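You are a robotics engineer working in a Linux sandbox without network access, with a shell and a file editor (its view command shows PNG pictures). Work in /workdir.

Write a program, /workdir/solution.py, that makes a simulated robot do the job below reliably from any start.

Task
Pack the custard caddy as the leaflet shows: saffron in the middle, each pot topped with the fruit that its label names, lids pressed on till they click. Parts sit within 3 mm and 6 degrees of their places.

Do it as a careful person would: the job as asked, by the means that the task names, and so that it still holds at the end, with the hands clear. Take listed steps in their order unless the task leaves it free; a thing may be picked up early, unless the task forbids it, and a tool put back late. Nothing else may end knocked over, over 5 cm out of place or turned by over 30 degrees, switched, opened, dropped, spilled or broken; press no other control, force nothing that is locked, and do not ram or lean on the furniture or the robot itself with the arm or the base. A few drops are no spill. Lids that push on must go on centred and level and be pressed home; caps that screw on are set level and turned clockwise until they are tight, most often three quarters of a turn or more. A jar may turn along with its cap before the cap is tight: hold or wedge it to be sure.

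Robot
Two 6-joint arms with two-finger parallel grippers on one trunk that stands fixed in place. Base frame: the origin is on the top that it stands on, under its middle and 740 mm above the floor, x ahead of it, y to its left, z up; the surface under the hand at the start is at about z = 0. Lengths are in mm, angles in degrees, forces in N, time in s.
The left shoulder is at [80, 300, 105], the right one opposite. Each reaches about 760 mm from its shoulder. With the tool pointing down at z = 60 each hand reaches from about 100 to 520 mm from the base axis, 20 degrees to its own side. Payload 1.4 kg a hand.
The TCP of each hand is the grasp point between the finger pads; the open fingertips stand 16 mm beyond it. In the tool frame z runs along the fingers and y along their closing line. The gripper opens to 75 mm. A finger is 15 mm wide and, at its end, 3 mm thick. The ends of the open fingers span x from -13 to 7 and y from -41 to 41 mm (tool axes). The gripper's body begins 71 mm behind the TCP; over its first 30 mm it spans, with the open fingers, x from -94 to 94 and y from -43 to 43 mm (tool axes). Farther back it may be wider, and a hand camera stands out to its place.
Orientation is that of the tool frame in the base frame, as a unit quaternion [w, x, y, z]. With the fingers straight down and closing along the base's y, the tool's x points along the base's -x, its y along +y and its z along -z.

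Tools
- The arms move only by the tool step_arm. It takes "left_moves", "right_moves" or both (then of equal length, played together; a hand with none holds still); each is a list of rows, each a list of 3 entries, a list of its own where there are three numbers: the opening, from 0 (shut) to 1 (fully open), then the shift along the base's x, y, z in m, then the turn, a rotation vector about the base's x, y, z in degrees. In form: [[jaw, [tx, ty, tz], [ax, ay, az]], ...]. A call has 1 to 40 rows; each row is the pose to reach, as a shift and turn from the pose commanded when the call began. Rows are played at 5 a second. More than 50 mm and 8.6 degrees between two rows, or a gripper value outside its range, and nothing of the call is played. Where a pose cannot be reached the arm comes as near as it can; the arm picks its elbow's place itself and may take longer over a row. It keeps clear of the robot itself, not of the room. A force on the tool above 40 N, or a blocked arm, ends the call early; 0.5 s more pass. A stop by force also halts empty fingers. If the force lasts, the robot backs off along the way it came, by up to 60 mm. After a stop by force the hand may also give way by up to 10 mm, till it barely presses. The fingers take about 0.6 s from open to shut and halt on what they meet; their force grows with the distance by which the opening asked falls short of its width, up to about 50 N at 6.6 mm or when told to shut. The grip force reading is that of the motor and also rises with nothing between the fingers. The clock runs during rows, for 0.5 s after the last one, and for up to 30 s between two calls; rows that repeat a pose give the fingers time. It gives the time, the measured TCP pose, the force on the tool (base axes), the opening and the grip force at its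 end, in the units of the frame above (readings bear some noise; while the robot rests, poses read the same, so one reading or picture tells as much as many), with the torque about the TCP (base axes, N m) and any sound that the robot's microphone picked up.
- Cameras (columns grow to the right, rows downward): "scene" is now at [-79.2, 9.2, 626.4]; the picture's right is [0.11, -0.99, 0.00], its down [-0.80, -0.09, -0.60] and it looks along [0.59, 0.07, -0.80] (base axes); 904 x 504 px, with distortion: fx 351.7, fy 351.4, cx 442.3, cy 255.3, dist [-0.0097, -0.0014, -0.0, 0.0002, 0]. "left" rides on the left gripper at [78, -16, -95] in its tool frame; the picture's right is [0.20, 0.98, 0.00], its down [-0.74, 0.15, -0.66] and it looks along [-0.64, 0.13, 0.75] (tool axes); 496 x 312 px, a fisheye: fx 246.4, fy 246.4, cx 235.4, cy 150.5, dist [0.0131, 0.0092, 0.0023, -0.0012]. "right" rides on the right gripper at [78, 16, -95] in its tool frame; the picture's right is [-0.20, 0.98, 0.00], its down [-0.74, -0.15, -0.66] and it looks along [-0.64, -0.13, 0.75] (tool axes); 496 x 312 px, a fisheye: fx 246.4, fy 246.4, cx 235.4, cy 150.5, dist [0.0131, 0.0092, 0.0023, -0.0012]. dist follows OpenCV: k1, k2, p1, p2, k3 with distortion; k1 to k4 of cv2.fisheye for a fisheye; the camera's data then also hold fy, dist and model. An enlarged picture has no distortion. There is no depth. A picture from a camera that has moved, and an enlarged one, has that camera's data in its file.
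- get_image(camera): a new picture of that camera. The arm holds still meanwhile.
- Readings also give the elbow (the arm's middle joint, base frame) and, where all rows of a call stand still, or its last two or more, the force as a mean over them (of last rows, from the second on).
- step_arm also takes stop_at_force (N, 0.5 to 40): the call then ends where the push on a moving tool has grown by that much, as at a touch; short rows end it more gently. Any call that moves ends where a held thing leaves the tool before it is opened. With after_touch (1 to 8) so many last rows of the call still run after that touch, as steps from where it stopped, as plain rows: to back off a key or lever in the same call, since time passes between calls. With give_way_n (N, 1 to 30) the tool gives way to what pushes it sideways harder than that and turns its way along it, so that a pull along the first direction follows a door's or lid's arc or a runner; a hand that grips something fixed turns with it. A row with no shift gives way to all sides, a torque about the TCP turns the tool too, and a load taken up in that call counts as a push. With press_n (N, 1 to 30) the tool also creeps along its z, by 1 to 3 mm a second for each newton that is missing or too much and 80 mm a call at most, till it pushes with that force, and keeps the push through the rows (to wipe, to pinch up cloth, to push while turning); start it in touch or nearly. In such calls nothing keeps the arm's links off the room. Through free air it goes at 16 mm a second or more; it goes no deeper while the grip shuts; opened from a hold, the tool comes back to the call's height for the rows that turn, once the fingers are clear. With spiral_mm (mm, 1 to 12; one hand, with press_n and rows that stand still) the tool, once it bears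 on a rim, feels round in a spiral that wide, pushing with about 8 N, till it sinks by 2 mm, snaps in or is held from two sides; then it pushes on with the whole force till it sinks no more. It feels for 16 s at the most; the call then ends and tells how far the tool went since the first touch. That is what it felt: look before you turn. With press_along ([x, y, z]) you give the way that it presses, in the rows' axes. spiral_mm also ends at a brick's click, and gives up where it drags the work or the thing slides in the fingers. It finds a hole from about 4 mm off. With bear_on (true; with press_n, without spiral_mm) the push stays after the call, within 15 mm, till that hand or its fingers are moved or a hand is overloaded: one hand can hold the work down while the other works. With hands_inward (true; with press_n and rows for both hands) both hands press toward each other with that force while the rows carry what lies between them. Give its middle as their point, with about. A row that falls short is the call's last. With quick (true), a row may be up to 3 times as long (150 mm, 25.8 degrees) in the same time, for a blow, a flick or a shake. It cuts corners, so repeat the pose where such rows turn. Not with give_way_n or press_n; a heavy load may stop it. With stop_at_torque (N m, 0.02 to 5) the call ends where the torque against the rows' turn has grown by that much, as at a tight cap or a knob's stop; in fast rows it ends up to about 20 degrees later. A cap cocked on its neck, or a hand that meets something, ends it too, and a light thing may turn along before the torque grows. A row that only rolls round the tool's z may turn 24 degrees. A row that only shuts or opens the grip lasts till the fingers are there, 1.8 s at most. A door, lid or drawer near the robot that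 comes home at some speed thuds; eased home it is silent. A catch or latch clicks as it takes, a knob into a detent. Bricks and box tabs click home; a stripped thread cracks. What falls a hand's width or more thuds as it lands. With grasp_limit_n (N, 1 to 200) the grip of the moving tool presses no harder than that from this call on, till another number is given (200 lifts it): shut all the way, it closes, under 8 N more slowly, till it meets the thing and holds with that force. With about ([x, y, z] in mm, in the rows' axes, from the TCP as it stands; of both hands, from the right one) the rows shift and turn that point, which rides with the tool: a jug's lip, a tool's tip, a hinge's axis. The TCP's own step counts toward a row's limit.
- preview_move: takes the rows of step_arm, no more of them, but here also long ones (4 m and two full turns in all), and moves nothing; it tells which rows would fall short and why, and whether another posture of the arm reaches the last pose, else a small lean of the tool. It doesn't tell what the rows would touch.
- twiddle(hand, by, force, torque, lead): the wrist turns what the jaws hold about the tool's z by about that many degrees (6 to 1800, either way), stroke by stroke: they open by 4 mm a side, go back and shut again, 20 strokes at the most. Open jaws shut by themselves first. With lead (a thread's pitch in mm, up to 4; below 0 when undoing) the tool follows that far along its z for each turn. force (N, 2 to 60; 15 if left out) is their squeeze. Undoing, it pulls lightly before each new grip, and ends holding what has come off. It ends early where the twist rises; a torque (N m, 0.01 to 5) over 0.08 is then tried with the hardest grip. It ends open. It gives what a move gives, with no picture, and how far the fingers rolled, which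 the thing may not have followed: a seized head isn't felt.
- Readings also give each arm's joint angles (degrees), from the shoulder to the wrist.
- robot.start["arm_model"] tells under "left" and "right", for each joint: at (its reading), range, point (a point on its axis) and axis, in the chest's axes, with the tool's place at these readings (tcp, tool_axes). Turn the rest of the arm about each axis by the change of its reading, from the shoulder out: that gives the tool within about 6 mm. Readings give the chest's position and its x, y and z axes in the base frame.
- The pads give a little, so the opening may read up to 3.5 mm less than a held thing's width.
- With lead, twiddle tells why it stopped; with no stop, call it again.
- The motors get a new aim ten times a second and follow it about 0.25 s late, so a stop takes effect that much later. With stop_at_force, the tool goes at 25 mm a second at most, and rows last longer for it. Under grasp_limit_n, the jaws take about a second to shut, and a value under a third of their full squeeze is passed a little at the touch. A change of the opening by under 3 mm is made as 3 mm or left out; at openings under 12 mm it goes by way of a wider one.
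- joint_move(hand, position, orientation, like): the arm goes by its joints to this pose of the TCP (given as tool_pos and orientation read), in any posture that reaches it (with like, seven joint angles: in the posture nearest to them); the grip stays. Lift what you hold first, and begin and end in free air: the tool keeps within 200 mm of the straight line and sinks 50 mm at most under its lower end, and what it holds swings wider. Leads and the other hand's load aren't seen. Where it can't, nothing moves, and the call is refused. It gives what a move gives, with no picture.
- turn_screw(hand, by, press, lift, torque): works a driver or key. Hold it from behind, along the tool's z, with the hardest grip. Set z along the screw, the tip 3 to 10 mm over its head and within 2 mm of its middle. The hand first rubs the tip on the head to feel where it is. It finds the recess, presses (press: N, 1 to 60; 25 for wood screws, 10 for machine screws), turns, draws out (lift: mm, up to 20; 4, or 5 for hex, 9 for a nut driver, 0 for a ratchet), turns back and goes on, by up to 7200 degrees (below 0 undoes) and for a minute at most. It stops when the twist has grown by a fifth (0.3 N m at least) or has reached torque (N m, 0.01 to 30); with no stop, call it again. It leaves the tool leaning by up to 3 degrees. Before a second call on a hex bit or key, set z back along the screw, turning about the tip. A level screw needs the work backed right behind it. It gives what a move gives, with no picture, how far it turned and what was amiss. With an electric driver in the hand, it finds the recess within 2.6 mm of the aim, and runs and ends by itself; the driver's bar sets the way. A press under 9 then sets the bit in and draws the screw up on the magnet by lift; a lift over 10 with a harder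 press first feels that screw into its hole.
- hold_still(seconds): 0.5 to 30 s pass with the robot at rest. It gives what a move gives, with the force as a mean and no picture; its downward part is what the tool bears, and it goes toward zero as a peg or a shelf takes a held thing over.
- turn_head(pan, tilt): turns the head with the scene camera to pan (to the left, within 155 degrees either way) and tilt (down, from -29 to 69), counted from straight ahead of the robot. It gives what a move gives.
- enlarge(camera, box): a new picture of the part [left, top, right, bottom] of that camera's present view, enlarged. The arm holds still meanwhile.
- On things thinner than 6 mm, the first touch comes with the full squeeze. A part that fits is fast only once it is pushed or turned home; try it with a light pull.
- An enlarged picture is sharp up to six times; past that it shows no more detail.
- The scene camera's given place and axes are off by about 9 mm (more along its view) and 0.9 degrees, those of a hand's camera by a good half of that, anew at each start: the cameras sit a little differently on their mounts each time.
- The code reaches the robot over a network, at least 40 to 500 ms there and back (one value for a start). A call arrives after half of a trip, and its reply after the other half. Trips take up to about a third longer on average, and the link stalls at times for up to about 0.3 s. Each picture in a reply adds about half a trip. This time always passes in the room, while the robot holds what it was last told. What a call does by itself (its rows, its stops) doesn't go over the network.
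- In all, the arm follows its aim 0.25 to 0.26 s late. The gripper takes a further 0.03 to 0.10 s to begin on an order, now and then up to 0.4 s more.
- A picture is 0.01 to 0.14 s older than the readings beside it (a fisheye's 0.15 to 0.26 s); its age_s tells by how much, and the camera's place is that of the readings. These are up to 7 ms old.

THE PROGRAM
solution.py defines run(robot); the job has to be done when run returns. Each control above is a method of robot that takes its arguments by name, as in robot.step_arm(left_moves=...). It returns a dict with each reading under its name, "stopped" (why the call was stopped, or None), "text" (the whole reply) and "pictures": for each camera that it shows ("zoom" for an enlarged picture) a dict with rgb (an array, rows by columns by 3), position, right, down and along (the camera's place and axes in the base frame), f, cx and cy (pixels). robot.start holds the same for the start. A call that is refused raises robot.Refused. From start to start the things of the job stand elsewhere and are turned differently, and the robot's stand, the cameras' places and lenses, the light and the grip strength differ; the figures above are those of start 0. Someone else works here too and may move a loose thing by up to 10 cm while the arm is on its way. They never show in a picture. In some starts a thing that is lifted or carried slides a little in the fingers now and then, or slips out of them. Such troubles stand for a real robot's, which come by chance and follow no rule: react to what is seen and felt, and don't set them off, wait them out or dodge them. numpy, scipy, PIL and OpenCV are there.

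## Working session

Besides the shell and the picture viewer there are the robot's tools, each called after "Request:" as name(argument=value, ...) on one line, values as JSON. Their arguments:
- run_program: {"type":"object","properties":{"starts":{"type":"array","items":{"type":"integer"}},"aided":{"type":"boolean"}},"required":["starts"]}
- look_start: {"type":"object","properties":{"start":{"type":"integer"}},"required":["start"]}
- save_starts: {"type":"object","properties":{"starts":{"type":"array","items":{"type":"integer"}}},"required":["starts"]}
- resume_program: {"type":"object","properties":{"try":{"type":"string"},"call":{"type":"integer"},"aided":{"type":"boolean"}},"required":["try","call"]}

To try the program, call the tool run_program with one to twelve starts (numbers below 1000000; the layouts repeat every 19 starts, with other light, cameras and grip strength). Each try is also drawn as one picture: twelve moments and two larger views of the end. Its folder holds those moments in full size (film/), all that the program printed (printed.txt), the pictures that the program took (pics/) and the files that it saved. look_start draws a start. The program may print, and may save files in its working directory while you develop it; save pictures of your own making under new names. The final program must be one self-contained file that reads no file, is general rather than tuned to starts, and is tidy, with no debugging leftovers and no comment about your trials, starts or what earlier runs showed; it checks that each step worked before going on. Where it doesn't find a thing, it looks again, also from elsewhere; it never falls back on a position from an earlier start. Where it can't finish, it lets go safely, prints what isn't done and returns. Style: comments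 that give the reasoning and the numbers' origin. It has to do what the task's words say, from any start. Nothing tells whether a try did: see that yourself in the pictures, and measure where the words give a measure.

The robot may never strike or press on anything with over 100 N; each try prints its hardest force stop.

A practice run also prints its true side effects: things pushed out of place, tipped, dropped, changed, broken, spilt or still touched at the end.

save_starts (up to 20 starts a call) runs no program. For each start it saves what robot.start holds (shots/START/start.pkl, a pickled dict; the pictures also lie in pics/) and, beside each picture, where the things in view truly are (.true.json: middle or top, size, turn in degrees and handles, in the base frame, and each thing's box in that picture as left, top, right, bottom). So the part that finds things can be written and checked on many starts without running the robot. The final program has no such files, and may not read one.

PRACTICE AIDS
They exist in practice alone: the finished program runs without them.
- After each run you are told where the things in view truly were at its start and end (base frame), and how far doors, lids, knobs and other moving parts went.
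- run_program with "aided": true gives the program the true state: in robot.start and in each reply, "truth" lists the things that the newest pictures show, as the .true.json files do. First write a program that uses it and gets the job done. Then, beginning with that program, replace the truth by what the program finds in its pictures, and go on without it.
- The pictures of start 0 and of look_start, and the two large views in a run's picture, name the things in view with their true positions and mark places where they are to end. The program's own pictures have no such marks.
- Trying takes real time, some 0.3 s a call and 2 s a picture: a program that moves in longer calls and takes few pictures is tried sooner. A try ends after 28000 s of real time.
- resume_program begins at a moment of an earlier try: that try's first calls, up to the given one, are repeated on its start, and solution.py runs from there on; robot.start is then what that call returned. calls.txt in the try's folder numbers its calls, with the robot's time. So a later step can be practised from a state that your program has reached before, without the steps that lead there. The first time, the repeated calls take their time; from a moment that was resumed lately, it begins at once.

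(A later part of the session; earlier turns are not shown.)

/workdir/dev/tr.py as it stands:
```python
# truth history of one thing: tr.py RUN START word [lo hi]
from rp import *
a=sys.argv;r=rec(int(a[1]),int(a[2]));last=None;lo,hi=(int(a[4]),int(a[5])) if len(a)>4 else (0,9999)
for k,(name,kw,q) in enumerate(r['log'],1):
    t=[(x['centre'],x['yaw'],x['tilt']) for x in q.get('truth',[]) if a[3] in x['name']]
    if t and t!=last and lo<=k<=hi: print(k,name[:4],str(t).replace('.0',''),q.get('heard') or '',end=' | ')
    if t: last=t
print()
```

Request:
run_program(starts=[203,204,205,206,207,208,209,210,211,212], aided=true)

```text
start 203: the program ran to its end; ended at 525 s after 329 calls; force stops 0; side effects: none; picture: runs/031_start203/film.png
truly, at the start (base frame, mm): custard caddy middle [334.0, 35.0, 15.0], turned -96.0 degrees; saffron tin middle [219.0, 225.0, 18.0], turned -82.0 degrees; custard pot middle [323.0, 462.0, 27.0], turned 44.0 degrees; custard pot middle [318.0, 298.0, 37.0], turned 95.0 degrees; custard pot middle [223.0, 332.0, 32.0], turned -24.0 degrees; custard pot middle [400.0, 302.0, 37.0], turned 118.0 degrees; ripe strawberry middle [205.0, -207.0, 14.0], turned -137.0 degrees; seedless grape middle [479.0, -129.0, 11.0], turned 33.0 degrees; apple piece middle [192.0, -135.0, 11.0], turned 126.0 degrees; banana slice middle [449.0, 371.0, 18.0], turned 93.0 degrees; dome lid middle [318.0, -271.0, 32.0], turned 90.0 degrees; dome lid middle [325.0, -437.0, 22.0], turned 93.0 degrees; dome lid middle [418.0, -271.0, 32.0], turned 90.0 degrees; dome lid middle [479.0, -420.0, 27.0], turned 173.0 degrees; pot board middle [368.0, 305.0, 5.0], turned -85.0 degrees; lid board middle [368.0, -275.0, 5.0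], turned -90.0 degrees
truly, at the end (base frame, mm): custard caddy middle [334.0, 35.0, 15.0], turned -96.0 degrees; saffron tin middle [336.0, 34.0, 31.0], turned -22.0 degrees; custard pot middle [391.0, 79.0, 38.0], turned -23.0 degrees; custard pot middle [380.0, -21.0, 38.0], turned 33.0 degrees; custard pot middle [281.0, -10.0, 38.0], turned 80.0 degrees; custard pot middle [481.0, 50.0, 28.0], turned 84.0 degrees; ripe strawberry middle [205.0, -207.0, 14.0], turned -137.0 degrees; seedless grape middle [479.0, -129.0, 11.0], turned 33.0 degrees; apple piece middle [192.0, -135.0, 11.0], turned 126.0 degrees; banana slice middle [450.0, 371.0, 18.0], turned 94.0 degrees; dome lid middle [318.0, -271.0, 32.0], turned 90.0 degrees; dome lid middle [325.0, -437.0, 22.0], turned 93.0 degrees; dome lid middle [418.0, -271.0, 32.0], turned 90.0 degrees; dome lid middle [479.0, -420.0, 27.0], turned 173.0 degrees; lemon wedge middle [376.0, 213.0, 20.0], turned 180.0 degrees; pot board middle [369.0, 305.0, 5.0], turned -85.0 degrees
Starting afresh: the tin isn't where it was.
Starting afresh: the tin isn't where it was.
Starting afresh: the pot slipped out of the fingers.
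Starting afresh: the pot isn't where it was.
Starting afresh: the pot isn't where it was.
Starting afresh: the pot isn't where it was.
Starting afresh: the pot isn't where it was.
Starting afresh: the pot isn't where it was.
Starting afresh: the pot isn't where it was.
calls 329 real 639 cpu 127

start 204: the program ran to its end; ended at 579 s after 391 calls; force stops 0; side effects: fc pot1 is still touched; fc pot1 does not stay where it was left; picture: runs/031_start204/film.png
truly, at the start (base frame, mm): custard caddy middle [346.0, 10.0, 15.0], turned -72.0 degrees; saffron tin middle [370.0, 455.0, 20.0], turned 173.0 degrees; custard pot middle [274.0, 222.0, 37.0], turned 91.0 degrees; custard pot middle [318.0, 303.0, 37.0], turned 90.0 degrees; custard pot middle [526.0, 277.0, 27.0], turned -12.0 degrees; custard pot middle [418.0, 303.0, 37.0], turned 90.0 degrees; ripe strawberry middle [202.0, -156.0, 14.0], turned -143.0 degrees; seedless grape middle [401.0, -371.0, 21.0], turned -175.0 degrees; apple piece middle [512.0, -365.0, 11.0], turned -176.0 degrees; banana slice middle [460.0, 158.0, 14.0], turned 176.0 degrees; dome lid middle [325.0, -278.0, 32.0], turned -76.0 degrees; dome lid middle [521.0, -270.0, 22.0], turned -143.0 degrees; dome lid middle [412.0, -279.0, 32.0], turned 84.0 degrees; dome lid middle [372.0, -452.0, 22.0], turned 40.0 degrees; pot board middle [368.0, 307.0, 5.0], turned -90.0 degrees; lid board middle [363.0, -271.0, 5.0], turned -91.0 degrees
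truly, at the end (base frame, mm): custard caddy middle [346.0, 10.0, 15.0], turned -72.0 degrees; saffron tin middle [350.0, 10.0, 31.0], turned 147.0 degrees; custard pot middle [316.0, -52.0, 38.0], turned 94.0 degrees; custard pot middle [382.0, 78.0, 55.0], turned 112.0 degrees; custard pot middle [526.0, 277.0, 27.0], turned -12.0 degrees; custard pot middle [411.0, -22.0, 38.0], turned 64.0 degrees; ripe strawberry middle [202.0, -156.0, 14.0], turned -143.0 degrees; seedless grape middle [401.0, -371.0, 21.0], turned -175.0 degrees; apple piece middle [512.0, -365.0, 11.0], turned -176.0 degrees; banana slice middle [460.0, 158.0, 14.0], turned 176.0 degrees; dome lid middle [325.0, -278.0, 32.0], turned -76.0 degrees; dome lid middle [521.0, -270.0, 22.0], turned -143.0 degrees; dome lid middle [412.0, -279.0, 32.0], turned 84.0 degrees; dome lid middle [372.0, -452.0, 22.0], turned 40.0 degrees; lemon wedge middle [368.0, 214.0, 20.0], turned 175.0 degrees; caddy leaflet middle [625.0, 2.0, 133.0], turned -93.0 degrees
Starting afresh: the pot slipped out of the fingers.
Starting afresh: the pot isn't where it was.
Starting afresh: the pot isn't where it was.
Starting afresh: the pot isn't where it was.
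Starting afresh: the pot isn't where it was.
Starting afresh: the pot isn't where it was.
Starting afresh: the pot isn't where it was.
Starting afresh: something is in the fingers' way at the pot.
Starting afresh: the pot can't be put there from this grip.
calls 391 real 697 cpu 123

start 205: the program ran to its end; ended at 864 s after 457 calls; force stops 0; side effects: fc banana broken; picture: runs/031_start205/film.png
truly, at the start (base frame, mm): custard caddy middle [335.0, -2.0, 15.0], turned -98.0 degrees; saffron tin middle [224.0, 179.0, 20.0], turned 83.0 degrees; custard pot middle [276.0, 440.0, 27.0], turned -172.0 degrees; custard pot middle [318.0, 271.0, 37.0], turned 90.0 degrees; custard pot middle [506.0, 282.0, 32.0], turned -33.0 degrees; custard pot middle [399.0, 268.0, 37.0], turned 116.0 degrees; ripe strawberry middle [210.0, -202.0, 14.0], turned 138.0 degrees; seedless grape middle [451.0, -350.0, 21.0], turned -53.0 degrees; apple piece middle [502.0, -389.0, 15.0], turned -103.0 degrees; banana slice middle [261.0, 272.0, 18.0], turned 102.0 degrees; dome lid middle [328.0, -249.0, 32.0], turned -87.0 degrees; dome lid middle [383.0, -414.0, 30.0], turned -5.0 degrees; dome lid middle [418.0, -271.0, 32.0], turned 90.0 degrees; dome lid middle [525.0, -293.0, 22.0], turned 17.0 degrees; pot board middle [368.0, 275.0, 5.0], turned -90.0 degrees; lid board middle [368.0, -275.0, 5.0], turned -90.0 degrees
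truly, at the end (base frame, mm): custard caddy middle [335.0, -2.0, 15.0], turned -98.0 degrees; saffron tin middle [336.0, -2.0, 31.0], turned 139.0 degrees; custard pot middle [379.0, -58.0, 38.0], turned 79.0 degrees; custard pot middle [280.0, -45.0, 38.0], turned -118.0 degrees; custard pot middle [294.0, 54.0, 38.0], turned -101.0 degrees; custard pot middle [394.0, 41.0, 38.0], turned 113.0 degrees; ripe strawberry middle [294.0, 56.0, 69.0], turned -93.0 degrees; apple piece middle [394.0, 39.0, 66.0], turned -103.0 degrees; banana slice middle [383.0, -66.0, 63.0], turned 5.0 degrees; dome lid middle [328.0, -249.0, 32.0], turned -87.0 degrees; dome lid middle [383.0, -414.0, 30.0], turned -5.0 degrees; dome lid middle [418.0, -271.0, 32.0], turned 90.0 degrees; dome lid middle [525.0, -293.0, 22.0], turned 17.0 degrees; lid board middle [368.0, -275.0, 5.0], turned -90.0 degrees; caddy leaflet middle [610.0, -12.0, 133.0], turned -89.0 degrees; lemon wedge middle [368.0, 183.0, 20.0], turned 175.0 degrees
Starting afresh: the pot slipped out of the fingers.
Starting afresh: the fingers missed the banana.
Starting afresh: the banana isn't where it was.
Starting afresh: the banana slipped out of the fingers.
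Starting afresh: the banana isn't where it was.
Starting afresh: the banana isn't where it was.
Starting afresh: the banana isn't where it was.
Starting afresh: the banana isn't where it was.
Starting afresh: the banana isn't where it was.
calls 457 real 1009 cpu 208

start 206: the program ran to its end; ended at 932 s after 558 calls; force stops 0; side effects: fc banana broken; picture: runs/031_start206/film.png
truly, at the start (base frame, mm): custard caddy middle [314.0, -109.0, 15.0], turned 177.0 degrees; saffron tin middle [454.0, 66.0, 30.0], turned -88.0 degrees; custard pot middle [414.0, 321.0, 27.0], turned 153.0 degrees; custard pot middle [320.0, 148.0, 37.0], turned 92.0 degrees; custard pot middle [512.0, 186.0, 32.0], turned 150.0 degrees; custard pot middle [417.0, 199.0, 37.0], turned 166.0 degrees; ripe strawberry middle [288.0, -285.0, 24.0], turned 90.0 degrees; seedless grape middle [218.0, -378.0, 11.0], turned -25.0 degrees; apple piece middle [235.0, -320.0, 16.0], turned -92.0 degrees; banana slice middle [235.0, 258.0, 14.0], turned 75.0 degrees; dome lid middle [318.0, -371.0, 32.0], turned 90.0 degrees; dome lid middle [354.0, -551.0, 22.0], turned -101.0 degrees; dome lid middle [418.0, -371.0, 32.0], turned 90.0 degrees; dome lid middle [354.0, -444.0, 32.0], turned -179.0 degrees; lid board middle [368.0, -375.0, 5.0], turned -90.0 degrees; pot board middle [370.0, 154.0, 5.0], turned -88.0 degrees
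truly, at the end (base frame, mm): custard caddy middle [314.0, -109.0, 15.0], turned 177.0 degrees; saffron tin middle [314.0, -113.0, 31.0], turned -140.0 degrees; custard pot middle [367.0, -65.0, 38.0], turned 89.0 degrees; custard pot middle [360.0, -165.0, 38.0], turned 84.0 degrees; custard pot middle [267.0, -59.0, 38.0], turned 124.0 degrees; custard pot middle [262.0, -159.0, 38.0], turned 171.0 degrees; seedless grape middle [267.0, -58.0, 66.0], turned -109.0 degrees; apple piece middle [361.0, -164.0, 66.0], turned 177.0 degrees; banana slice middle [187.0, 77.0, 8.0], turned 68.0 degrees; dome lid middle [318.0, -371.0, 32.0], turned 90.0 degrees; dome lid middle [354.0, -551.0, 22.0], turned -101.0 degrees; dome lid middle [418.0, -371.0, 32.0], turned 90.0 degrees; dome lid middle [354.0, -444.0, 32.0], turned -179.0 degrees; lemon wedge middle [374.0, 62.0, 20.0], turned 177.0 degrees; pot board middle [370.0, 154.0, 5.0], turned -88.0 degrees
Starting afresh: the pot slipped out of the fingers.
Starting afresh: the pot isn't where it was.
Starting afresh: the pot isn't where it was.
Starting afresh: the pot isn't where it was.
Starting afresh: the banana isn't where it was.
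Starting afresh: the banana isn't where it was.
Starting afresh: the banana isn't where it was.
Starting afresh: the banana isn't where it was.
Starting afresh: the fingers missed the banana.
calls 558 real 1033 cpu 184

start 207: the program ran to its end; ended at 1180 s after 614 calls; force stops 0; side effects: none; picture: runs/031_start207/film.png
truly, at the start (base frame, mm): custard caddy middle [317.0, 0.0, 15.0], turned -90.0 degrees; saffron tin middle [214.0, 129.0, 25.0], turned 175.0 degrees; custard pot middle [483.0, 284.0, 27.0], turned -61.0 degrees; custard pot middle [268.0, 271.0, 37.0], turned 90.0 degrees; custard pot middle [355.0, 416.0, 34.0], turned 64.0 degrees; custard pot middle [361.0, 320.0, 37.0], turned 13.0 degrees; ripe strawberry middle [164.0, -107.0, 14.0], turned 43.0 degrees; seedless grape middle [221.0, -129.0, 11.0], turned -79.0 degrees; apple piece middle [171.0, -162.0, 11.0], turned 165.0 degrees; banana slice middle [265.0, 400.0, 18.0], turned -91.0 degrees; dome lid middle [268.0, -271.0, 32.0], turned 90.0 degrees; dome lid middle [285.0, -399.0, 32.0], turned -61.0 degrees; dome lid middle [368.0, -271.0, 32.0], turned 90.0 degrees; dome lid middle [371.0, -160.0, 32.0], turned -90.0 degrees; pot board middle [318.0, 275.0, 5.0], turned -90.0 degrees; lid board middle [318.0, -275.0, 5.0], turned -90.0 degrees
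truly, at the end (base frame, mm): custard caddy middle [318.0, 0.0, 15.0], turned -90.0 degrees; saffron tin middle [319.0, 0.0, 31.0], turned -172.0 degrees; custard pot middle [370.0, 50.0, 38.0], turned -156.0 degrees; custard pot middle [269.0, -50.0, 38.0], turned 179.0 degrees; custard pot middle [270.0, 49.0, 38.0], turned -69.0 degrees; custard pot middle [370.0, -50.0, 38.0], turned 28.0 degrees; ripe strawberry middle [271.0, 51.0, 69.0], turned -90.0 degrees; seedless grape middle [269.0, -50.0, 66.0], turned 5.0 degrees; apple piece middle [371.0, 50.0, 66.0], turned -90.0 degrees; banana slice middle [370.0, -51.0, 63.0], turned -176.0 degrees; dome lid middle [370.0, -50.0, 79.0], turned 65.0 degrees; dome lid middle [179.0, -85.0, 29.0], turned 148.0 degrees; dome lid middle [270.0, 50.0, 80.0], turned 165.0 degrees; dome lid middle [370.0, 50.0, 80.0], turned -144.0 degrees; lid board middle [318.0, -275.0, 5.0], turned -90.0 degrees; pot board middle [318.0, 275.0, 5.0], turned -90.0 degrees
Starting afresh: the tin slipped out of the fingers.
Starting afresh: the strawberry slipped out of the fingers.
Starting afresh: the lid slipped out of the fingers.
Starting afresh: the lid isn't where it was.
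Starting afresh: the lid can't be gripped.
Starting afresh: the lid can't be gripped.
Starting afresh: the lid can't be gripped.
Starting afresh: the lid can't be gripped.
Starting afresh: the lid can't be gripped.
calls 614 real 1201 cpu 170

start 208: the program ran to its end; ended at 1146 s after 648 calls; force stops 0; side effects: none; picture: runs/031_start208/film.png
truly, at the start (base frame, mm): custard caddy middle [349.0, 67.0, 15.0], turned 180.0 degrees; saffron tin middle [398.0, 233.0, 30.0], turned -90.0 degrees; custard pot middle [384.0, 471.0, 33.0], turned 86.0 degrees; custard pot middle [258.0, 311.0, 37.0], turned 45.0 degrees; custard pot middle [268.0, 501.0, 27.0], turned 80.0 degrees; custard pot middle [368.0, 321.0, 37.0], turned 90.0 degrees; ripe strawberry middle [147.0, -161.0, 14.0], turned -19.0 degrees; seedless grape middle [207.0, -81.0, 21.0], turned 168.0 degrees; apple piece middle [201.0, -140.0, 21.0], turned 101.0 degrees; dome lid middle [264.0, -221.0, 32.0], turned -8.0 degrees; dome lid middle [234.0, -308.0, 32.0], turned -55.0 degrees; dome lid middle [366.0, -201.0, 32.0], turned 89.0 degrees; dome lid middle [350.0, -102.0, 32.0], turned -131.0 degrees; pot board middle [318.0, 325.0, 5.0], turned -90.0 degrees; lemon wedge middle [318.0, 233.0, 20.0], turned 175.0 degrees; lid board middle [315.0, -204.0, 5.0], turned -91.0 degrees
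truly, at the end (base frame, mm): custard caddy middle [349.0, 67.0, 15.0], turned 180.0 degrees; saffron tin middle [350.0, 65.0, 31.0], turned -160.0 degrees; custard pot middle [299.0, 115.0, 38.0], turned -38.0 degrees; custard pot middle [299.0, 14.0, 38.0], turned 25.0 degrees; custard pot middle [400.0, 15.0, 38.0], turned -11.0 degrees; custard pot middle [399.0, 115.0, 38.0], turned -106.0 degrees; ripe strawberry middle [400.0, 114.0, 69.0], turned -177.0 degrees; seedless grape middle [299.0, 115.0, 66.0], turned 168.0 degrees; apple piece middle [401.0, 16.0, 66.0], turned 177.0 degrees; banana slice middle [300.0, 15.0, 63.0], turned 157.0 degrees; dome lid middle [400.0, 15.0, 80.0], turned -27.0 degrees; dome lid middle [348.0, 5.0, 58.0], turned -90.0 degrees; dome lid middle [299.0, 115.0, 79.0], turned 161.0 degrees; dome lid middle [399.0, 115.0, 79.0], turned -82.0 degrees; lemon wedge middle [318.0, 232.0, 20.0], turned 175.0 degrees; caddy leaflet middle [570.0, 65.0, 133.0], turned -91.0 degrees
Starting afresh: the pot slipped out of the fingers.
Starting afresh: the banana slipped out of the fingers.
Starting afresh: the lid slipped out of the fingers.
Starting afresh: the lid isn't where it was.
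Starting afresh: the lid isn't where it was.
Starting afresh: something is in the fingers' way at the lid.
Starting afresh: the lid isn't where it was.
Starting afresh: the lid isn't where it was.
Starting afresh: the lid isn't where it was.
calls 648 real 1281 cpu 262

start 209: the program ran to its end; ended at 1190 s after 671 calls; force stops 0; side effects: none; picture: runs/031_start209/film.png
truly, at the start (base frame, mm): custard caddy middle [363.0, 12.0, 15.0], turned -98.0 degrees; saffron tin middle [507.0, 365.0, 24.0], turned 95.0 degrees; custard pot middle [252.0, 399.0, 37.0], turned -126.0 degrees; custard pot middle [318.0, 271.0, 37.0], turned 90.0 degrees; custard pot middle [428.0, 454.0, 27.0], turned 8.0 degrees; custard pot middle [418.0, 271.0, 37.0], turned 90.0 degrees; ripe strawberry middle [203.0, -130.0, 14.0], turned 112.0 degrees; seedless grape middle [500.0, -259.0, 11.0], turned -29.0 degrees; apple piece middle [344.0, -179.0, 21.0], turned 54.0 degrees; banana slice middle [239.0, 218.0, 14.0], turned 165.0 degrees; dome lid middle [345.0, -267.0, 32.0], turned -3.0 degrees; dome lid middle [298.0, -455.0, 22.0], turned 41.0 degrees; dome lid middle [418.0, -261.0, 32.0], turned 89.0 degrees; dome lid middle [420.0, -441.0, 22.0], turned 89.0 degrees; pot board middle [368.0, 275.0, 5.0], turned -90.0 degrees; lid board middle [368.0, -264.0, 5.0], turned -91.0 degrees
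truly, at the end (base frame, mm): custard caddy middle [363.0, 12.0, 15.0], turned -98.0 degrees; saffron tin middle [365.0, 12.0, 31.0], turned 51.0 degrees; custard pot middle [308.0, -31.0, 38.0], turned -57.0 degrees; custard pot middle [422.0, 55.0, 38.0], turned -8.0 degrees; custard pot middle [322.0, 69.0, 38.0], turned -50.0 degrees; custard pot middle [407.0, -44.0, 38.0], turned 86.0 degrees; ripe strawberry middle [323.0, 70.0, 68.0], turned -60.0 degrees; seedless grape middle [309.0, -30.0, 66.0], turned 21.0 degrees; apple piece middle [422.0, 54.0, 66.0], turned -98.0 degrees; banana slice middle [409.0, -45.0, 63.0], turned -135.0 degrees; dome lid middle [393.0, -200.0, 39.0], turned 19.0 degrees; dome lid middle [422.0, 55.0, 79.0], turned 118.0 degrees; dome lid middle [323.0, 69.0, 80.0], turned 96.0 degrees; dome lid middle [407.0, -44.0, 79.0], turned 156.0 degrees; caddy leaflet middle [619.0, 0.0, 133.0], turned -90.0 degrees; lemon wedge middle [368.0, 182.0, 20.0], turned 175.0 degrees
Starting afresh: the pot slipped out of the fingers.
Starting afresh: the pot isn't where it was.
Starting afresh: the strawberry slipped out of the fingers.
Starting afresh: the lid slipped out of the fingers.
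Starting afresh: the lid isn't where it was.
Starting afresh: the lid isn't where it was.
Starting afresh: the lid isn't where it was.
Starting afresh: the lid isn't where it was.
Starting afresh: the lid isn't where it was.
calls 671 real 1302 cpu 297

start 210: the program ran to its end; ended at 405 s after 238 calls; force stops 0; side effects: none; picture: runs/031_start210/film.png
truly, at the start (base frame, mm): custard caddy middle [317.0, -100.0, 15.0], turned -90.0 degrees; saffron tin middle [234.0, 286.0, 30.0], turned -171.0 degrees; custard pot middle [177.0, 111.0, 32.0], turned 10.0 degrees; custard pot middle [289.0, 169.0, 37.0], turned 169.0 degrees; custard pot middle [160.0, 211.0, 27.0], turned 101.0 degrees; custard pot middle [368.0, 171.0, 37.0], turned 90.0 degrees; ripe strawberry middle [147.0, -181.0, 14.0], turned 153.0 degrees; seedless grape middle [161.0, -249.0, 11.0], turned 36.0 degrees; apple piece middle [238.0, -302.0, 21.0], turned -143.0 degrees; banana slice middle [235.0, 34.0, 13.0], turned 9.0 degrees; dome lid middle [262.0, -424.0, 32.0], turned 98.0 degrees; dome lid middle [297.0, -576.0, 27.0], turned 19.0 degrees; dome lid middle [373.0, -417.0, 32.0], turned 87.0 degrees; dome lid middle [390.0, -500.0, 32.0], turned -113.0 degrees; pot board middle [318.0, 175.0, 5.0], turned -90.0 degrees; lid board middle [323.0, -419.0, 5.0], turned -93.0 degrees
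truly, at the end (base frame, mm): custard caddy middle [318.0, -100.0, 15.0], turned -90.0 degrees; saffron tin middle [320.0, -100.0, 31.0], turned 98.0 degrees; custard pot middle [375.0, -46.0, 47.0], turned -48.0 degrees; custard pot middle [289.0, 169.0, 37.0], turned 169.0 degrees; custard pot middle [160.0, 211.0, 27.0], turned 101.0 degrees; custard pot middle [368.0, 171.0, 37.0], turned 90.0 degrees; ripe strawberry middle [147.0, -181.0, 14.0], turned 153.0 degrees; seedless grape middle [161.0, -249.0, 11.0], turned 36.0 degrees; apple piece middle [238.0, -302.0, 21.0], turned -143.0 degrees; banana slice middle [235.0, 34.0, 13.0], turned 9.0 degrees; dome lid middle [262.0, -424.0, 32.0], turned 98.0 degrees; lemon wedge middle [318.0, 82.0, 20.0], turned 175.0 degrees; caddy leaflet middle [562.0, -98.0, 133.0], turned -90.0 degrees; pot board middle [318.0, 175.0, 5.0], turned -90.0 degrees; lid board middle [323.0, -419.0, 5.0], turned -93.0 degrees
Starting afresh: the pot slipped out of the fingers.
Starting afresh: the pot isn't where it was.
Starting afresh: the pot isn't where it was.
Starting afresh: the pot isn't where it was.
Starting afresh: the pot isn't where it was.
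Starting afresh: the pot isn't where it was.
Starting afresh: the pot isn't where it was.
Starting afresh: the pot isn't where it was.
Starting afresh: the pot isn't where it was.
calls 238 real 565 cpu 132

start 211: the program ran to its end; ended at 1032 s after 492 calls; force stops 0; side effects: fc pot3 is still touched; fc banana is still touched; picture: runs/031_start211/film.png
truly, at the start (base frame, mm): custard caddy middle [335.0, -17.0, 15.0], turned -89.0 degrees; saffron tin middle [232.0, 136.0, 24.0], turned 38.0 degrees; custard pot middle [339.0, 425.0, 32.0], turned 64.0 degrees; custard pot middle [318.0, 271.0, 37.0], turned 90.0 degrees; custard pot middle [254.0, 436.0, 27.0], turned 91.0 degrees; custard pot middle [400.0, 321.0, 37.0], turned -125.0 degrees; ripe strawberry middle [194.0, -152.0, 14.0], turned -59.0 degrees; seedless grape middle [212.0, -403.0, 11.0], turned -156.0 degrees; apple piece middle [464.0, -339.0, 21.0], turned -144.0 degrees; banana slice middle [229.0, 224.0, 8.0], turned -175.0 degrees; dome lid middle [318.0, -271.0, 32.0], turned 90.0 degrees; dome lid middle [225.0, -254.0, 27.0], turned -10.0 degrees; dome lid middle [395.0, -299.0, 32.0], turned -176.0 degrees; dome lid middle [322.0, -445.0, 22.0], turned 74.0 degrees; pot board middle [368.0, 275.0, 5.0], turned -90.0 degrees; lid board middle [368.0, -275.0, 5.0], turned -90.0 degrees
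truly, at the end (base frame, mm): custard caddy middle [335.0, -17.0, 15.0], turned -89.0 degrees; saffron tin middle [337.0, -17.0, 31.0], turned 61.0 degrees; custard pot middle [286.0, 33.0, 38.0], turned -58.0 degrees; custard pot middle [288.0, -67.0, 38.0], turned 77.0 degrees; custard pot middle [386.0, 34.0, 38.0], turned 87.0 degrees; custard pot middle [383.0, -68.0, 47.0], turned -177.0 degrees; ripe strawberry middle [194.0, -152.0, 14.0], turned -59.0 degrees; apple piece middle [387.0, 35.0, 66.0], turned -90.0 degrees; banana slice middle [393.0, -67.0, 90.0], turned 20.0 degrees; dome lid middle [318.0, -271.0, 32.0], turned 90.0 degrees; dome lid middle [225.0, -254.0, 27.0], turned -10.0 degrees; dome lid middle [395.0, -299.0, 32.0], turned -177.0 degrees; lid board middle [368.0, -275.0, 5.0], turned -90.0 degrees; caddy leaflet middle [605.0, 37.0, 133.0], turned -89.0 degrees; lemon wedge middle [368.0, 183.0, 20.0], turned 175.0 degrees; pot board middle [368.0, 275.0, 5.0], turned -90.0 degrees
Starting afresh: the tin isn't where it was.
Starting afresh: the tin slipped out of the fingers.
Starting afresh: the banana slipped out of the fingers.
Starting afresh: the fingers missed the banana.
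Starting afresh: the fingers missed the banana.
Starting afresh: the banana slipped out of the fingers.
Starting afresh: the banana slipped out of the fingers.
Starting afresh: the banana slipped out of the fingers.
Starting afresh: the right arm was stopped: something is in its way.
calls 492 real 1023 cpu 144

start 212: the program ran to its end; ended at 1173 s after 792 calls; force stops 0; side effects: fc banana broken; picture: runs/031_start212/film.png
truly, at the start (base frame, mm): custard caddy middle [363.0, 14.0, 15.0], turned -91.0 degrees; saffron tin middle [390.0, 449.0, 20.0], turned 40.0 degrees; custard pot middle [433.0, 356.0, 37.0], turned -167.0 degrees; custard pot middle [324.0, 273.0, 37.0], turned 91.0 degrees; custard pot middle [222.0, 379.0, 31.0], turned 118.0 degrees; custard pot middle [424.0, 274.0, 37.0], turned 91.0 degrees; ripe strawberry middle [225.0, -103.0, 14.0], turned 10.0 degrees; seedless grape middle [342.0, -161.0, 21.0], turned 149.0 degrees; apple piece middle [254.0, -193.0, 21.0], turned -147.0 degrees; banana slice middle [476.0, 206.0, 18.0], turned 97.0 degrees; dome lid middle [312.0, -320.0, 32.0], turned -16.0 degrees; dome lid middle [314.0, -423.0, 29.0], turned -79.0 degrees; dome lid middle [409.0, -331.0, 32.0], turned 77.0 degrees; dome lid middle [498.0, -275.0, 27.0], turned 10.0 degrees; lid board middle [355.0, -283.0, 5.0], turned -90.0 degrees; pot board middle [374.0, 277.0, 5.0], turned -89.0 degrees
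truly, at the end (base frame, mm): custard caddy middle [363.0, 14.0, 15.0], turned -91.0 degrees; saffron tin middle [366.0, 13.0, 31.0], turned -109.0 degrees; custard pot middle [315.0, 64.0, 38.0], turned 143.0 degrees; custard pot middle [415.0, -37.0, 38.0], turned 29.0 degrees; custard pot middle [415.0, 63.0, 38.0], turned -74.0 degrees; custard pot middle [315.0, -35.0, 38.0], turned 40.0 degrees; ripe strawberry middle [314.0, 65.0, 69.0], turned 39.0 degrees; seedless grape middle [316.0, -35.0, 66.0], turned -41.0 degrees; apple piece middle [416.0, 63.0, 66.0], turned -90.0 degrees; banana slice middle [416.0, -38.0, 63.0], turned -128.0 degrees; dome lid middle [415.0, -37.0, 79.0], turned -37.0 degrees; dome lid middle [315.0, 64.0, 79.0], turned 55.0 degrees; dome lid middle [315.0, -35.0, 79.0], turned -121.0 degrees; dome lid middle [415.0, 64.0, 80.0], turned 55.0 degrees; lid board middle [355.0, -283.0, 5.0], turned -90.0 degrees; pot board middle [374.0, 277.0, 5.0], turned -89.0 degrees
Starting afresh: the tin slipped out of the fingers.
Starting afresh: the fingers missed the tin.
Starting afresh: the pot isn't where it was.
Starting afresh: the banana slipped out of the fingers.
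Starting afresh: the fingers missed the banana.
Starting afresh: the lid slipped out of the fingers.
calls 792 real 1291 cpu 185
```

```bash
cd /workdir/runs && for s in 203 204 205 206 207; do echo "== $s"; grep -E "DROP|fallen|TROUBLE|slip|search [a-z]" 031_start$s/trace.txt | sed 's/TROUBLE/!/; s/\. / /g; s/\.\]/]/g; s/  */ /g' | cut -c1-130 | head -17; done
```

```text
== 203
78 ! the tin isn't where it was
99 ! the tin isn't where it was
147 DROP pot [-76 79 78]
147 slip pot at [415 106 78]: None
147 ! the pot slipped out of the fingers
164 ! the pot isn't where it was
257 ! the pot isn't where it was
271 fallen pot [-48 -57 56] t5 0.83 1.00 0.43 TRUE [53 59 39] t0 [ 54 -41 39] t0
271 search pot[278,93,56]
277 ! the pot isn't where it was
291 fallen pot [-49 -55 57] t11 0.85 1.00 0.43 TRUE [52 59 40] t0 [ 54 -40 39] t0
291 search pot[279,94,56]
293 ! the pot isn't where it was
307 fallen pot [-49 -55 56] t10 0.86 1.00 0.43 TRUE [52 59 39] t0 [ 54 -41 39] t0
307 search pot[279,94,55]
313 ! the pot isn't where it was
327 fallen pot [-49 -56 56] t10 0.86 1.00 0.43 TRUE [52 59 39] t0 [ 54 -41 39] t0
== 204
154 DROP pot [-61 54 72]
154 slip pot at [383 101 68]: None
154 ! the pot slipped out of the fingers
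168 fallen pot [-50 40 62] t20 0.48 1.00 0.78 TRUE [ 62 -55 38] t0 [-33 44 48] t35 [64 44 38] t0
168 search pot[371,85,62]
184 ! the pot isn't where it was
198 fallen pot [-51 40 62] t19 0.50 1.00 0.77 TRUE [ 61 -55 37] t0 [-33 44 48] t35 [63 45 37] t0
198 search pot[370,85,62]
211 ! the pot isn't where it was
225 fallen pot [-51 40 62] t19 0.50 1.00 0.76 TRUE [ 61 -56 38] t0 [-33 43 48] t35 [63 44 38] t0
225 search pot[371,85,61]
235 ! the pot isn't where it was
249 fallen pot [-53 41 61] t16 0.49 1.00 0.76 TRUE [ 61 -55 38] t0 [-33 44 48] t35 [63 44 38] t0
249 search pot[371,87,61]
266 ! the pot isn't where it was
280 fallen pot [-53 42 60] t15 0.49 1.00 0.76 TRUE [ 61 -55 38] t0 [-33 44 48] t35 [63 45 38] t0
280 search pot[371,87,60]
== 205
121 DROP pot [-50 50 70]
121 slip pot at [402 37 67]: None
121 ! the pot slipped out of the fingers
135 fallen pot [-51 50 38] t0 0.70 1.00 0.70 TRUE [-56 44 38] t0
135 search pot[400,34,38]
277 ! the fingers missed the banana
295 ! the banana isn't where it was
372 slip banana at [388 -65 93]: stopped in row 5 (right hand): the held thing left the tool; the commanded pose is now the measur
372 ! the banana slipped out of the fingers
386 fallen banana [75 76 41] t110 0.68 1.00 0.87 TRUE [51 49 63] t0
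386 search ban[405,-94,41]
389 ! the banana isn't where it was
403 fallen banana [75 76 41] t108 0.64 1.00 0.87 TRUE [51 49 63] t0
403 search ban[406,-94,41]
406 ! the banana isn't where it was
420 fallen banana [75 76 40] t109 0.67 1.00 0.87 TRUE [51 49 63] t0
420 search ban[406,-94,41]
== 206
122 DROP pot [50 50 89]
122 slip pot at [ 253 -156 85]: None
122 ! the pot slipped out of the fingers
136 fallen pot [49 48 57] t101 0.54 1.00 0.82 TRUE [37 54 46] t27
136 search pot[254,-156,57]
139 ! the pot isn't where it was
153 fallen pot [51 41 53] t17 0.54 1.00 0.84 TRUE [37 54 46] t27
153 search pot[252,-150,53]
160 ! the pot isn't where it was
174 fallen pot [51 41 53] t17 0.55 1.00 0.85 TRUE [37 54 47] t27
174 search pot[252,-149,53]
177 ! the pot isn't where it was
191 fallen pot [47 52 49] t27 0.59 1.00 0.77 TRUE [37 54 46] t27
191 search pot[256,-161,49]
475 ! the banana isn't where it was
491 ! the banana isn't where it was
507 ! the banana isn't where it was
== 207
72 DROP tin [-12 -6 78]
72 slip tin at [314 6 76]: None
72 ! the tin slipped out of the fingers
87 fallen tin [-11 -10 45] t1 0.73 1.00 0.65 TRUE [-16 -12 49] t0
87 search tin[312,6,45]
267 DROP strawberry [-12 -74 152]
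267 slip strawberry at [250 7 152]: None
267 ! the strawberry slipped out of the fingers
281 fallen strawberry [-11 -76 45] t0 0.88 1.00 0.77 TRUE [-15 -78 43] t0
281 search str[246,6,45]
461 DROP lid [-28 -30 136]
461 slip lid at [292 24 136]: None
461 ! the lid slipped out of the fingers
475 fallen lid [-57 -54 74] t16 0.66 1.00 1.00 TRUE [ 80 -143 30] t112
475 search lid[268,52,73]
492 ! the lid isn't where it was
506 fallen lid [-120 7 59] t84 0.73 0.97 1.00 TRUE [ 80 -143 30] t112
```

```bash
cd /workdir/runs && for s in 208 209 210 211 212; do echo "== $s"; grep -E "DROP|fallen|TROUBLE|slip|search [a-z]" 031_start$s/trace.txt | sed 's/TROUBLE/!/; s/\. / /g; s/\.\]/]/g; s/  */ /g' | cut -c1-130 | head -19; done
```

```text
== 208
183 DROP pot [ 17 -84 72]
183 slip pot at [334 149 71]: None
183 ! the pot slipped out of the fingers
197 fallen pot [ 19 -85 57] t3 0.74 0.94 0.67 TRUE [ 23 -86 57] t0
197 search pot[333,148,56]
368 DROP banana [28 -2 96]
368 slip banana at [325 66 97]: None
368 ! the banana slipped out of the fingers
382 fallen banana [58 -7 38] t4 0.59 1.00 0.95 TRUE [61 -8 37] t180
382 search ban[294,71,37]
535 DROP lid [ 50 50 119]
535 slip lid at [303 16 121]: None
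535 ! the lid slipped out of the fingers
549 fallen lid [ 61 -108 56] t102 0.60 1.00 1.00 TRUE [ 3 58 58] t90
549 search lid[292,171,55]
552 ! the lid isn't where it was
566 fallen lid [ 58 -107 56] t103 0.60 1.00 1.00 TRUE [ 3 58 58] t90
566 search lid[294,171,55]
569 ! the lid isn't where it was
== 209
152 DROP pot [ 7 -47 97]
152 slip pot at [318 22 97]: None
152 ! the pot slipped out of the fingers
166 fallen pot [ 3 -49 56] t0 0.71 0.87 0.59 TRUE [ 8 -44 57] t0
166 search pot[312,21,55]
205 ! the pot isn't where it was
306 DROP strawberry [ 84 -104 100]
306 slip strawberry at [246 -50 102]: None
306 ! the strawberry slipped out of the fingers
543 DROP lid [ 88 58 117]
543 slip lid at [408 -75 119]: None
543 ! the lid slipped out of the fingers
557 fallen lid [ 35 -55 73] t17 0.59 0.93 1.00 TRUE 
557 search lid[301,-9,73]
560 ! the lid isn't where it was
574 fallen lid [50 47 47] t11 0.57 0.80 1.00 TRUE 
574 search lid[400,-39,47]
579 ! the lid isn't where it was
593 fallen lid [ 35 -55 74] t12 0.50 0.91 1.00 TRUE 
== 210
94 DROP pot [-41 22 102]
94 slip pot at [342 -76 100]: None
94 ! the pot slipped out of the fingers
108 fallen pot [-54 38 57] t18 0.56 1.00 0.90 TRUE [-73 56 47] t60
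108 search pot[357,-65,57]
111 ! the pot isn't where it was
125 fallen pot [-51 40 54] t108 0.58 0.96 0.85 TRUE [-73 56 47] t60
125 search pot[359,-67,54]
128 ! the pot isn't where it was
142 fallen pot [-54 39 58] t20 0.59 1.00 0.91 TRUE [-72 56 49] t60
142 search pot[358,-64,56]
153 ! the pot isn't where it was
167 fallen pot [-51 40 55] t108 0.59 1.00 0.85 TRUE [-73 56 47] t60
167 search pot[359,-67,55]
170 ! the pot isn't where it was
184 fallen pot [-54 38 57] t19 0.56 1.00 0.91 TRUE [-73 56 47] t60
184 search pot[357,-64,57]
187 ! the pot isn't where it was
201 fallen pot [-55 38 57] t20 0.56 1.00 0.91 TRUE [-73 56 47] t60
== 211
64 ! the tin isn't where it was
88 DROP tin [-73 -79 90]
88 slip tin at [254 52 89]: None
88 ! the tin slipped out of the fingers
102 fallen tin [-78 -83 43] t5 0.73 1.00 0.40 TRUE [-84 -82 49] t0
102 search tin[250,54,42]
282 DROP banana [ -5 34 100]
282 slip banana at [373 -16 101]: None
282 ! the banana slipped out of the fingers
296 fallen banana [-4 36 39] t1 0.80 0.93 0.92 TRUE [-8 40 37] t0
296 search ban[371,-15,39]
350 ! the fingers missed the banana
378 ! the fingers missed the banana
400 slip banana at [396 -67 105]: None
400 ! the banana slipped out of the fingers
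414 fallen banana [48 56 64] t1 0.79 1.00 0.75 TRUE [46 58 63] t0
414 search ban[393,-68,63]
426 slip banana at [396 -70 104]: None
426 ! the banana slipped out of the fingers
== 212
69 DROP tin [-47 32 114]
69 slip tin at [394 69 114]: None
69 ! the tin slipped out of the fingers
83 fallen tin [-55 41 45] t87 0.72 1.00 0.85 TRUE [-46 50 29] t90
83 search tin[405,75,45]
97 ! the fingers missed the tin
190 ! the pot isn't where it was
355 DROP banana [ 29 62 103]
355 slip banana at [424 -6 104]: None
355 ! the banana slipped out of the fingers
369 fallen banana [-7 75 40] t9 0.75 0.96 0.74 TRUE [ 1 79 37] t180
369 search ban[438,27,40]
500 ! the fingers missed the banana
736 DROP lid [ 90 -18 120]
736 slip lid at [346 -67 120]: None
736 ! the lid slipped out of the fingers
```

```bash
cd /workdir/runs && c(){ awk -v a=$2 -v b=$3 '$1>=a && $1<=b' 031_start$1/trace.txt | grep -v " caddy caddy" | sed 's/\. / /g; s/\.\]/]/g; s/  */ /g' | cut -c1-${4:-150}; }; c 205 250 375; echo; cd ../dev; python3 tr.py 31 205 banana 240 400 | cut -c1-1500
```

```text
251 down [-0.3 -0.1 1.5] [-0 -0.1 -0.1] F [2.0, -0.4, 0.3] w 29.6 1.0 
254 placed strawberry sc 0.82 sh 0.89 d [-1.3 -1.6 -0 ] [ 0 0 -4.9] tilt 0 (0.82 0.82) TRUE tilt 0 z [55.0, 84.0] local [-48.8 -50.8 69 ] yaw 0 seen [
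255 gripped w 28.8 f 5.6
260 down [-0.2 0.1 -1 ] [0.2 0 0.2] F [1.2, 1.1, 0.5] w 28.8 1.0 
263 placed strawberry sc 0.81 sh 0.87 d [-0.5 0.5 0 ] [0 0 0.8] tilt 0 (0.81 0.83) TRUE tilt 0 z [55.0, 84.0] local [-51.7 -51.2 69 ] yaw 5 seen [-49.
267 placed strawberry sc 0.84 sh 1.00 d [-0.4 1.5 0 ] [0 0 3.9] tilt 0 (0.84 0.84) TRUE tilt 0 z [55.0, 84.0] local [-51.7 -51.2 69 ] yaw 5 seen [-50.
267 plan banana banana cost 8.7 left final (True, True, 0) lean 15 at [270 269 18]
270 inspect banana sc 0.76 sh 1.00 d [0.4 0.6 0.4] [ 0.5 -0.1 0 ] tilt 1
272 inspect banana sc 0.70 sh 1.00 d [-0.2 0.9 0.3] [ 0.2 -0.1 -0 ] tilt 1
275 inspect banana sc 0.76 sh 1.00 d [-0.4 -0.1 -0.1] [-0.8 0.5 0 ] tilt 0
275 before grip [ 0.1 0.5 -1 ] [ 0.9 -0.4 -0.2] F [0.4, -1.2, 1.1] w 50.4 
276 gripped w 20.4 f 8.7
277 TROUBLE the fingers missed the banana
288 survey cad[341,-6,14] gra[453,-355,21] lem[376,178,20] ban[267,267,25] lid[384,-418,29] lid[527,-299,21] lid[420,-275,31] lid[331,-252,31]
288 plan banana banana cost 17.4 left final (True, True, 0) lean 45 at [267 267 25]
290 inspect banana sc 0.37 sh 1.00 d [ 4.9 1.1 -1.4] [-86.3 -18.1 -17.3] tilt 12
292 inspect banana sc 0.38 sh 1.00 d [ 0.4 3.4 -0.6] [-3.7 9.7 -0.5] tilt 2
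294 inspect banana sc 0.44 sh 1.00 d [-0.2 0.3 -1.7] [ 0.4 1 -0 ] tilt 1
295 inspect banana sc 0.37 sh 1.00 d [-0.1 -0.6 -3.1] [0.2 0.1 0 ] tilt 2
295 TROUBLE the banana isn't where it was
306 survey cad[341,-6,14] gra[453,-355,21] lem[376,178,20] ban[266,267,25] lid[384,-418,29] lid[527,-299,21] lid[420,-275,31] lid[331,-252,31]
306 plan banana banana cost 16.2 left final (True, True, 0) lean 45 at [266 267 25]
308 inspect banana sc 0.41 sh 1.00 d [ 4.3 2.3 -1 ] [-37.3 15.3 172.1] tilt 99
311 inspect banana sc 0.34 sh 1.00 d [ 1 2.2 -5.9] [ 22.4 -122.6 -102.9] tilt 0
313 inspect banana sc 0.34 sh 1.00 d [-0.7 0.8 0.2] [ 0.7 -0 -0 ] tilt 1
315 inspect banana sc 0.44 sh 1.00 d [-0.5 0.8 0.2] [ 0.2 -0.5 -0 ] tilt 1
316 inspect banana sc 0.40 sh 1.00 d [-0.5 0.9 -0.1] [-0.1 -0.1 0 ] tilt 1
321 inspect banana sc 0.48 sh 1.00 d [ 0.2 -0 0.3] [-0.1 -0.3 -0 ] tilt 1
321 before grip [ 0.2 -0.3 -0.2] [-0.1 0.1 0.2] F [-1.0, 0.4, -0.4] w 49.2 
322 gripped w 22.8 f 1.7
324 in hand banana sc 0.56 sh 0.69 d [-1.3 0.4 -0.6] [-2.1 1.1 0 ] tilt 2 (0.56 0.57)
327 in hand banana sc 0.58 sh 0.66 d [ 0.6 1.1 -0.5] [1.4 1.6 0 ] tilt 0 (0.58 0.61)
330 in hand banana sc 0.66 sh 0.60 d [-2.3 1.6 0.9] [ 0.2 5.5 -0.1] tilt 5 (0.49 0.66)
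345 down [ 0.4 0.5 -1.3] [ 0.1 -0 -0.2] F [0.0, -0.5, -0.3] w 18.4 5.5 
348 placed banana sc 0.49 sh 0.81 d [ 5.6 -0 0.1] [-0.3 0.6 -0 ] tilt 1 (0.49 0.49) TRUE tilt 0 z [55.0, 71.0] local [49.8 53 63 ] yaw 108 seen [49.2 
352 placed banana sc 0.35 sh 1.00 d [ 1 -0.4 0 ] [-0.5 0.1 -0 ] tilt 1 (0.35 0.39) TRUE tilt 0 z [55.0, 71.0] local [49.8 53 63 ] yaw 108 seen [50.3 5
352 plan banana banana cost 9.9 right final (True, True, 3) lean 15 at [385 -63 63]
355 inspect banana sc 0.49 sh 1.00 d [4.2 1.8 0.1] [0 0.4 0 ] tilt 0
358 placed banana sc 0.42 sh 1.00 d [4 0 0] [-0.1 0.1 0.1] tilt 0 (0.42 0.46) TRUE tilt 0 z [55.0, 71.0] local [49.8 53 63 ] yaw 108 seen [49.3 54 63.
361 inspect banana sc 0.50 sh 1.00 d [1.1 0.5 0.1] [-0.2 0.5 -0 ] tilt 1
365 inspect banana sc 0.41 sh 1.00 d [-0.6 -1.7 -0.2] [-0.3 0.9 -0 ] tilt 2
366 inspect banana sc 0.43 sh 1.00 d [-2.6 -2.5 -0.2] [0.4 0 0 ] tilt 1
370 inspect banana sc 0.47 sh 1.00 d [0.5 0.4 0 ] [ 0.3 -1.1 -0 ] tilt 1
370 before grip [-1.5 -1.2 0.1] [-0.5 1.4 0 ] F [-0.7, 0.4, -0.3] w 37.8 
371 gripped w 23.2 f 5.0
372 slip banana at [388 -65 93]: stopped in row 5 (right hand): the held thing left the tool; the commanded pose is now the measured one
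372 TROUBLE the banana slipped out of the fingers

276 step [([261, 273, 18], 101, 0)]  | 277 step [([261, 273, 18], 102, 0)]  | 322 step [([260, 274, 18], 104, 0)]  | 323 step [([261, 274, 59], 104, 0)]  | 325 step [([390, 32, 106], 27, 0)]  | 326 step [([381, -56, 89], 5, 2)]  | 329 step [([376, -58, 72], 5, 1)]  | 332 step [([378, -59, 67], 5, 5)]  | 333 step [([381, -61, 70], 5, 6)]  | 334 step [([379, -59, 67], 5, 5)]  | 335 step [([381, -61, 68], 5, 6)]  | 336 step [([378, -58, 65], 10, 4)]  | 337 step [([381, -62, 68], 10, 4)]  | 338 step [([381, -62, 66], 10, 4)]  | 340 step [([380, -59, 64], 10, 4)]  | 342 step [([382, -61, 68], 10, 4)]  | 343 step [([382, -58, 64], 10, 4)]  | 344 step [([382, -59, 64], 10, 4)]  | 346 step [([383, -59, 63], 10, 0)]  | 368 step [([383, -60, 63], 10, 0)]  | 371 step [([383, -60, 63], 11, 0)]  | 372 step [([383, -66, 63], 5, 0)]  | 
```

```bash
cd /workdir/runs && for d in 029_* 030_* 031_*; do awk -v d=$d '/ plan /{p=$3} / gripped /{ if(p=="banana") b=b" "$4"/"$6; if(p=="strawberry") s=s" "$4"/"$6; if(p=="grape") g=g" "$4"/"$6; if(p=="apple") a=a" "$4"/"$6; if(p=="pot") o=$6} END{print substr(d,2,2)"_"substr(d,10),"pot",o,"B",b,"| S",s,"| G",g,"| A",a}' $d/trace.txt; done | cut -c1-190
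```

```text
29_0 pot 18.9 B  23.5/6.5 | S  29.8/5.4 | G  21.2/2.8 21.0/3.7 | A  35.5/5.2 35.5/6.3
29_10 pot 16.5 B  24.0/4.5 | S  29.0/3.6 | G  20.8/6.2 | A  35.6/6.3 35.4/5.8
29_11 pot 18.6 B  24.5/4.1 | S  29.4/4.9 | G  21.7/5.2 | A  35.6/4.7 35.3/5.5
29_5 pot 16.8 B  23.6/5.4 24.3/4.5 | S  29.3/4.1 | G  21.7/2.6 | A  35.3/6.5 35.3/5.6
29_7 pot 16.4 B  24.7/3.9 | S  29.3/4.1 | G  21.3/3.0 20.9/4.0 | A  35.3/7.1 35.3/7.0
29_9 pot 18.7 B  24.4/3.6 | S  29.2/4.2 | G  20.9/6.0 20.7/5.1 | A  35.9/5.8 35.4/5.7 35.4/5.5 35.2/6.3
30_1 pot 17.8 B  25.9/2.1 | S  29.6/4.4 | G  22.2/2.4 | A  35.1/6.8
30_12 pot 17.1 B  24.8/3.9 | S  30.1/4.6 | G  19.8/7.3 | A  35.4/7.0 35.4/6.7
30_13 pot 19.6 B  25.3/2.2 23.6/5.2 | S  30.1/5.1 | G  20.4/5.4 18.9/6.3 | A  35.7/3.2
30_14 pot 19.2 B  25.6/2.3 23.8/4.9 23.8/4.3 | S  30.4/4.1 | G  20.1/6.7 | A  35.7/2.8
30_15 pot 16.3 B  24.8/3.5 | S  30.0/2.5 29.6/3.8 30.0/5.9 | G  19.6/4.8 | A  35.6/6.1 35.6/4.7
30_16 pot 16.2 B  22.5/21.0 22.5/6.2 | S  29.9/3.1 | G  21.8/4.9 | A  35.5/6.0 35.8/2.3
30_17 pot 17.4 B  24.3/3.7 | S  30.1/4.2 29.2/5.6 | G  20.2/5.6 | A  22.8/6.1 35.4/6.2 35.2/7.0
30_18 pot 16.2 B  24.3/3.9 | S  29.6/4.6 | G  20.1/6.3 | A  35.5/5.6 35.5/3.2
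30_24 pot 18.2 B  23.0/6.4 | S  30.1/3.3 | G  21.6/7.5 23.0/2.0 | A  35.6/3.3 35.6/4.8
30_28 pot 19.0 B  26.1/2.0 | S  27.4/6.0 | G  20.8/6.0 21.1/2.9 21.4/2.3 21.1/3.5 | A  35.6/4.1 35.6/2.7
30_4 pot 19.7 B  23.9/5.0 | S  | G  | A  35.6/3.5
30_8 pot 18.6 B  24.2/4.5 | S  30.0/5.5 | G  22.6/4.1 | A  35.5/3.0
31_203 pot 19.8 B  | S  | G  | A 
31_204 pot 19.3 B  | S  | G  | A 
31_205 pot 15.8 B  20.4/8.7 22.8/1.7 23.2/5.0 | S  29.6/4.0 28.8/5.6 | G  | A  35.8/4.3
31_206 pot 16.3 B  23.0/7.4 21.2/4.4 | S  29.2/3.9 29.2/4.6 29.2/4.7 30.0/2.7 | G  21.0/19.6 | A  17.0/5.9 35.8/2.4
31_207 pot 19.0 B  25.8/1.8 | S  30.0/5.0 29.1/5.6 27.9/18.3 | G  20.7/5.5 20.7/5.8 | A  35.7/2.2
31_208 pot 16.0 B  24.5/3.2 23.6/5.1 | S  29.1/5.9 29.2/6.0 | G  21.8/1.8 | A  35.5/3.2 35.4/7.1
31_209 pot 17.8 B  24.8/3.4 | S  29.7/4.2 29.7/3.6 28.9/5.7 29.7/3.3 | G  21.3/2.8 20.2/6.4 | A  35.6/2.8 35.9/2.9
31_210 pot 17.1 B  | S  | G  | A 
31_211 pot 16.9 B  24.1/4.6 22.1/6.4 21.8/7.1 17.2/0.5 27.9/3.1 28.3/2.4 28.8/1.5 26.7/4.6 | S  | G  | A  35.7/3.7
31_212 pot 16.9 B  24.7/3.6 24.0/4.1 25.5/2.5 24.3/4.1 24.1/4.2 21.8/16.0 25.3/2.4 22.8/5.5 | S  29.8/4.7 | G  20.6/6.8 | A  35.9/2.5
```

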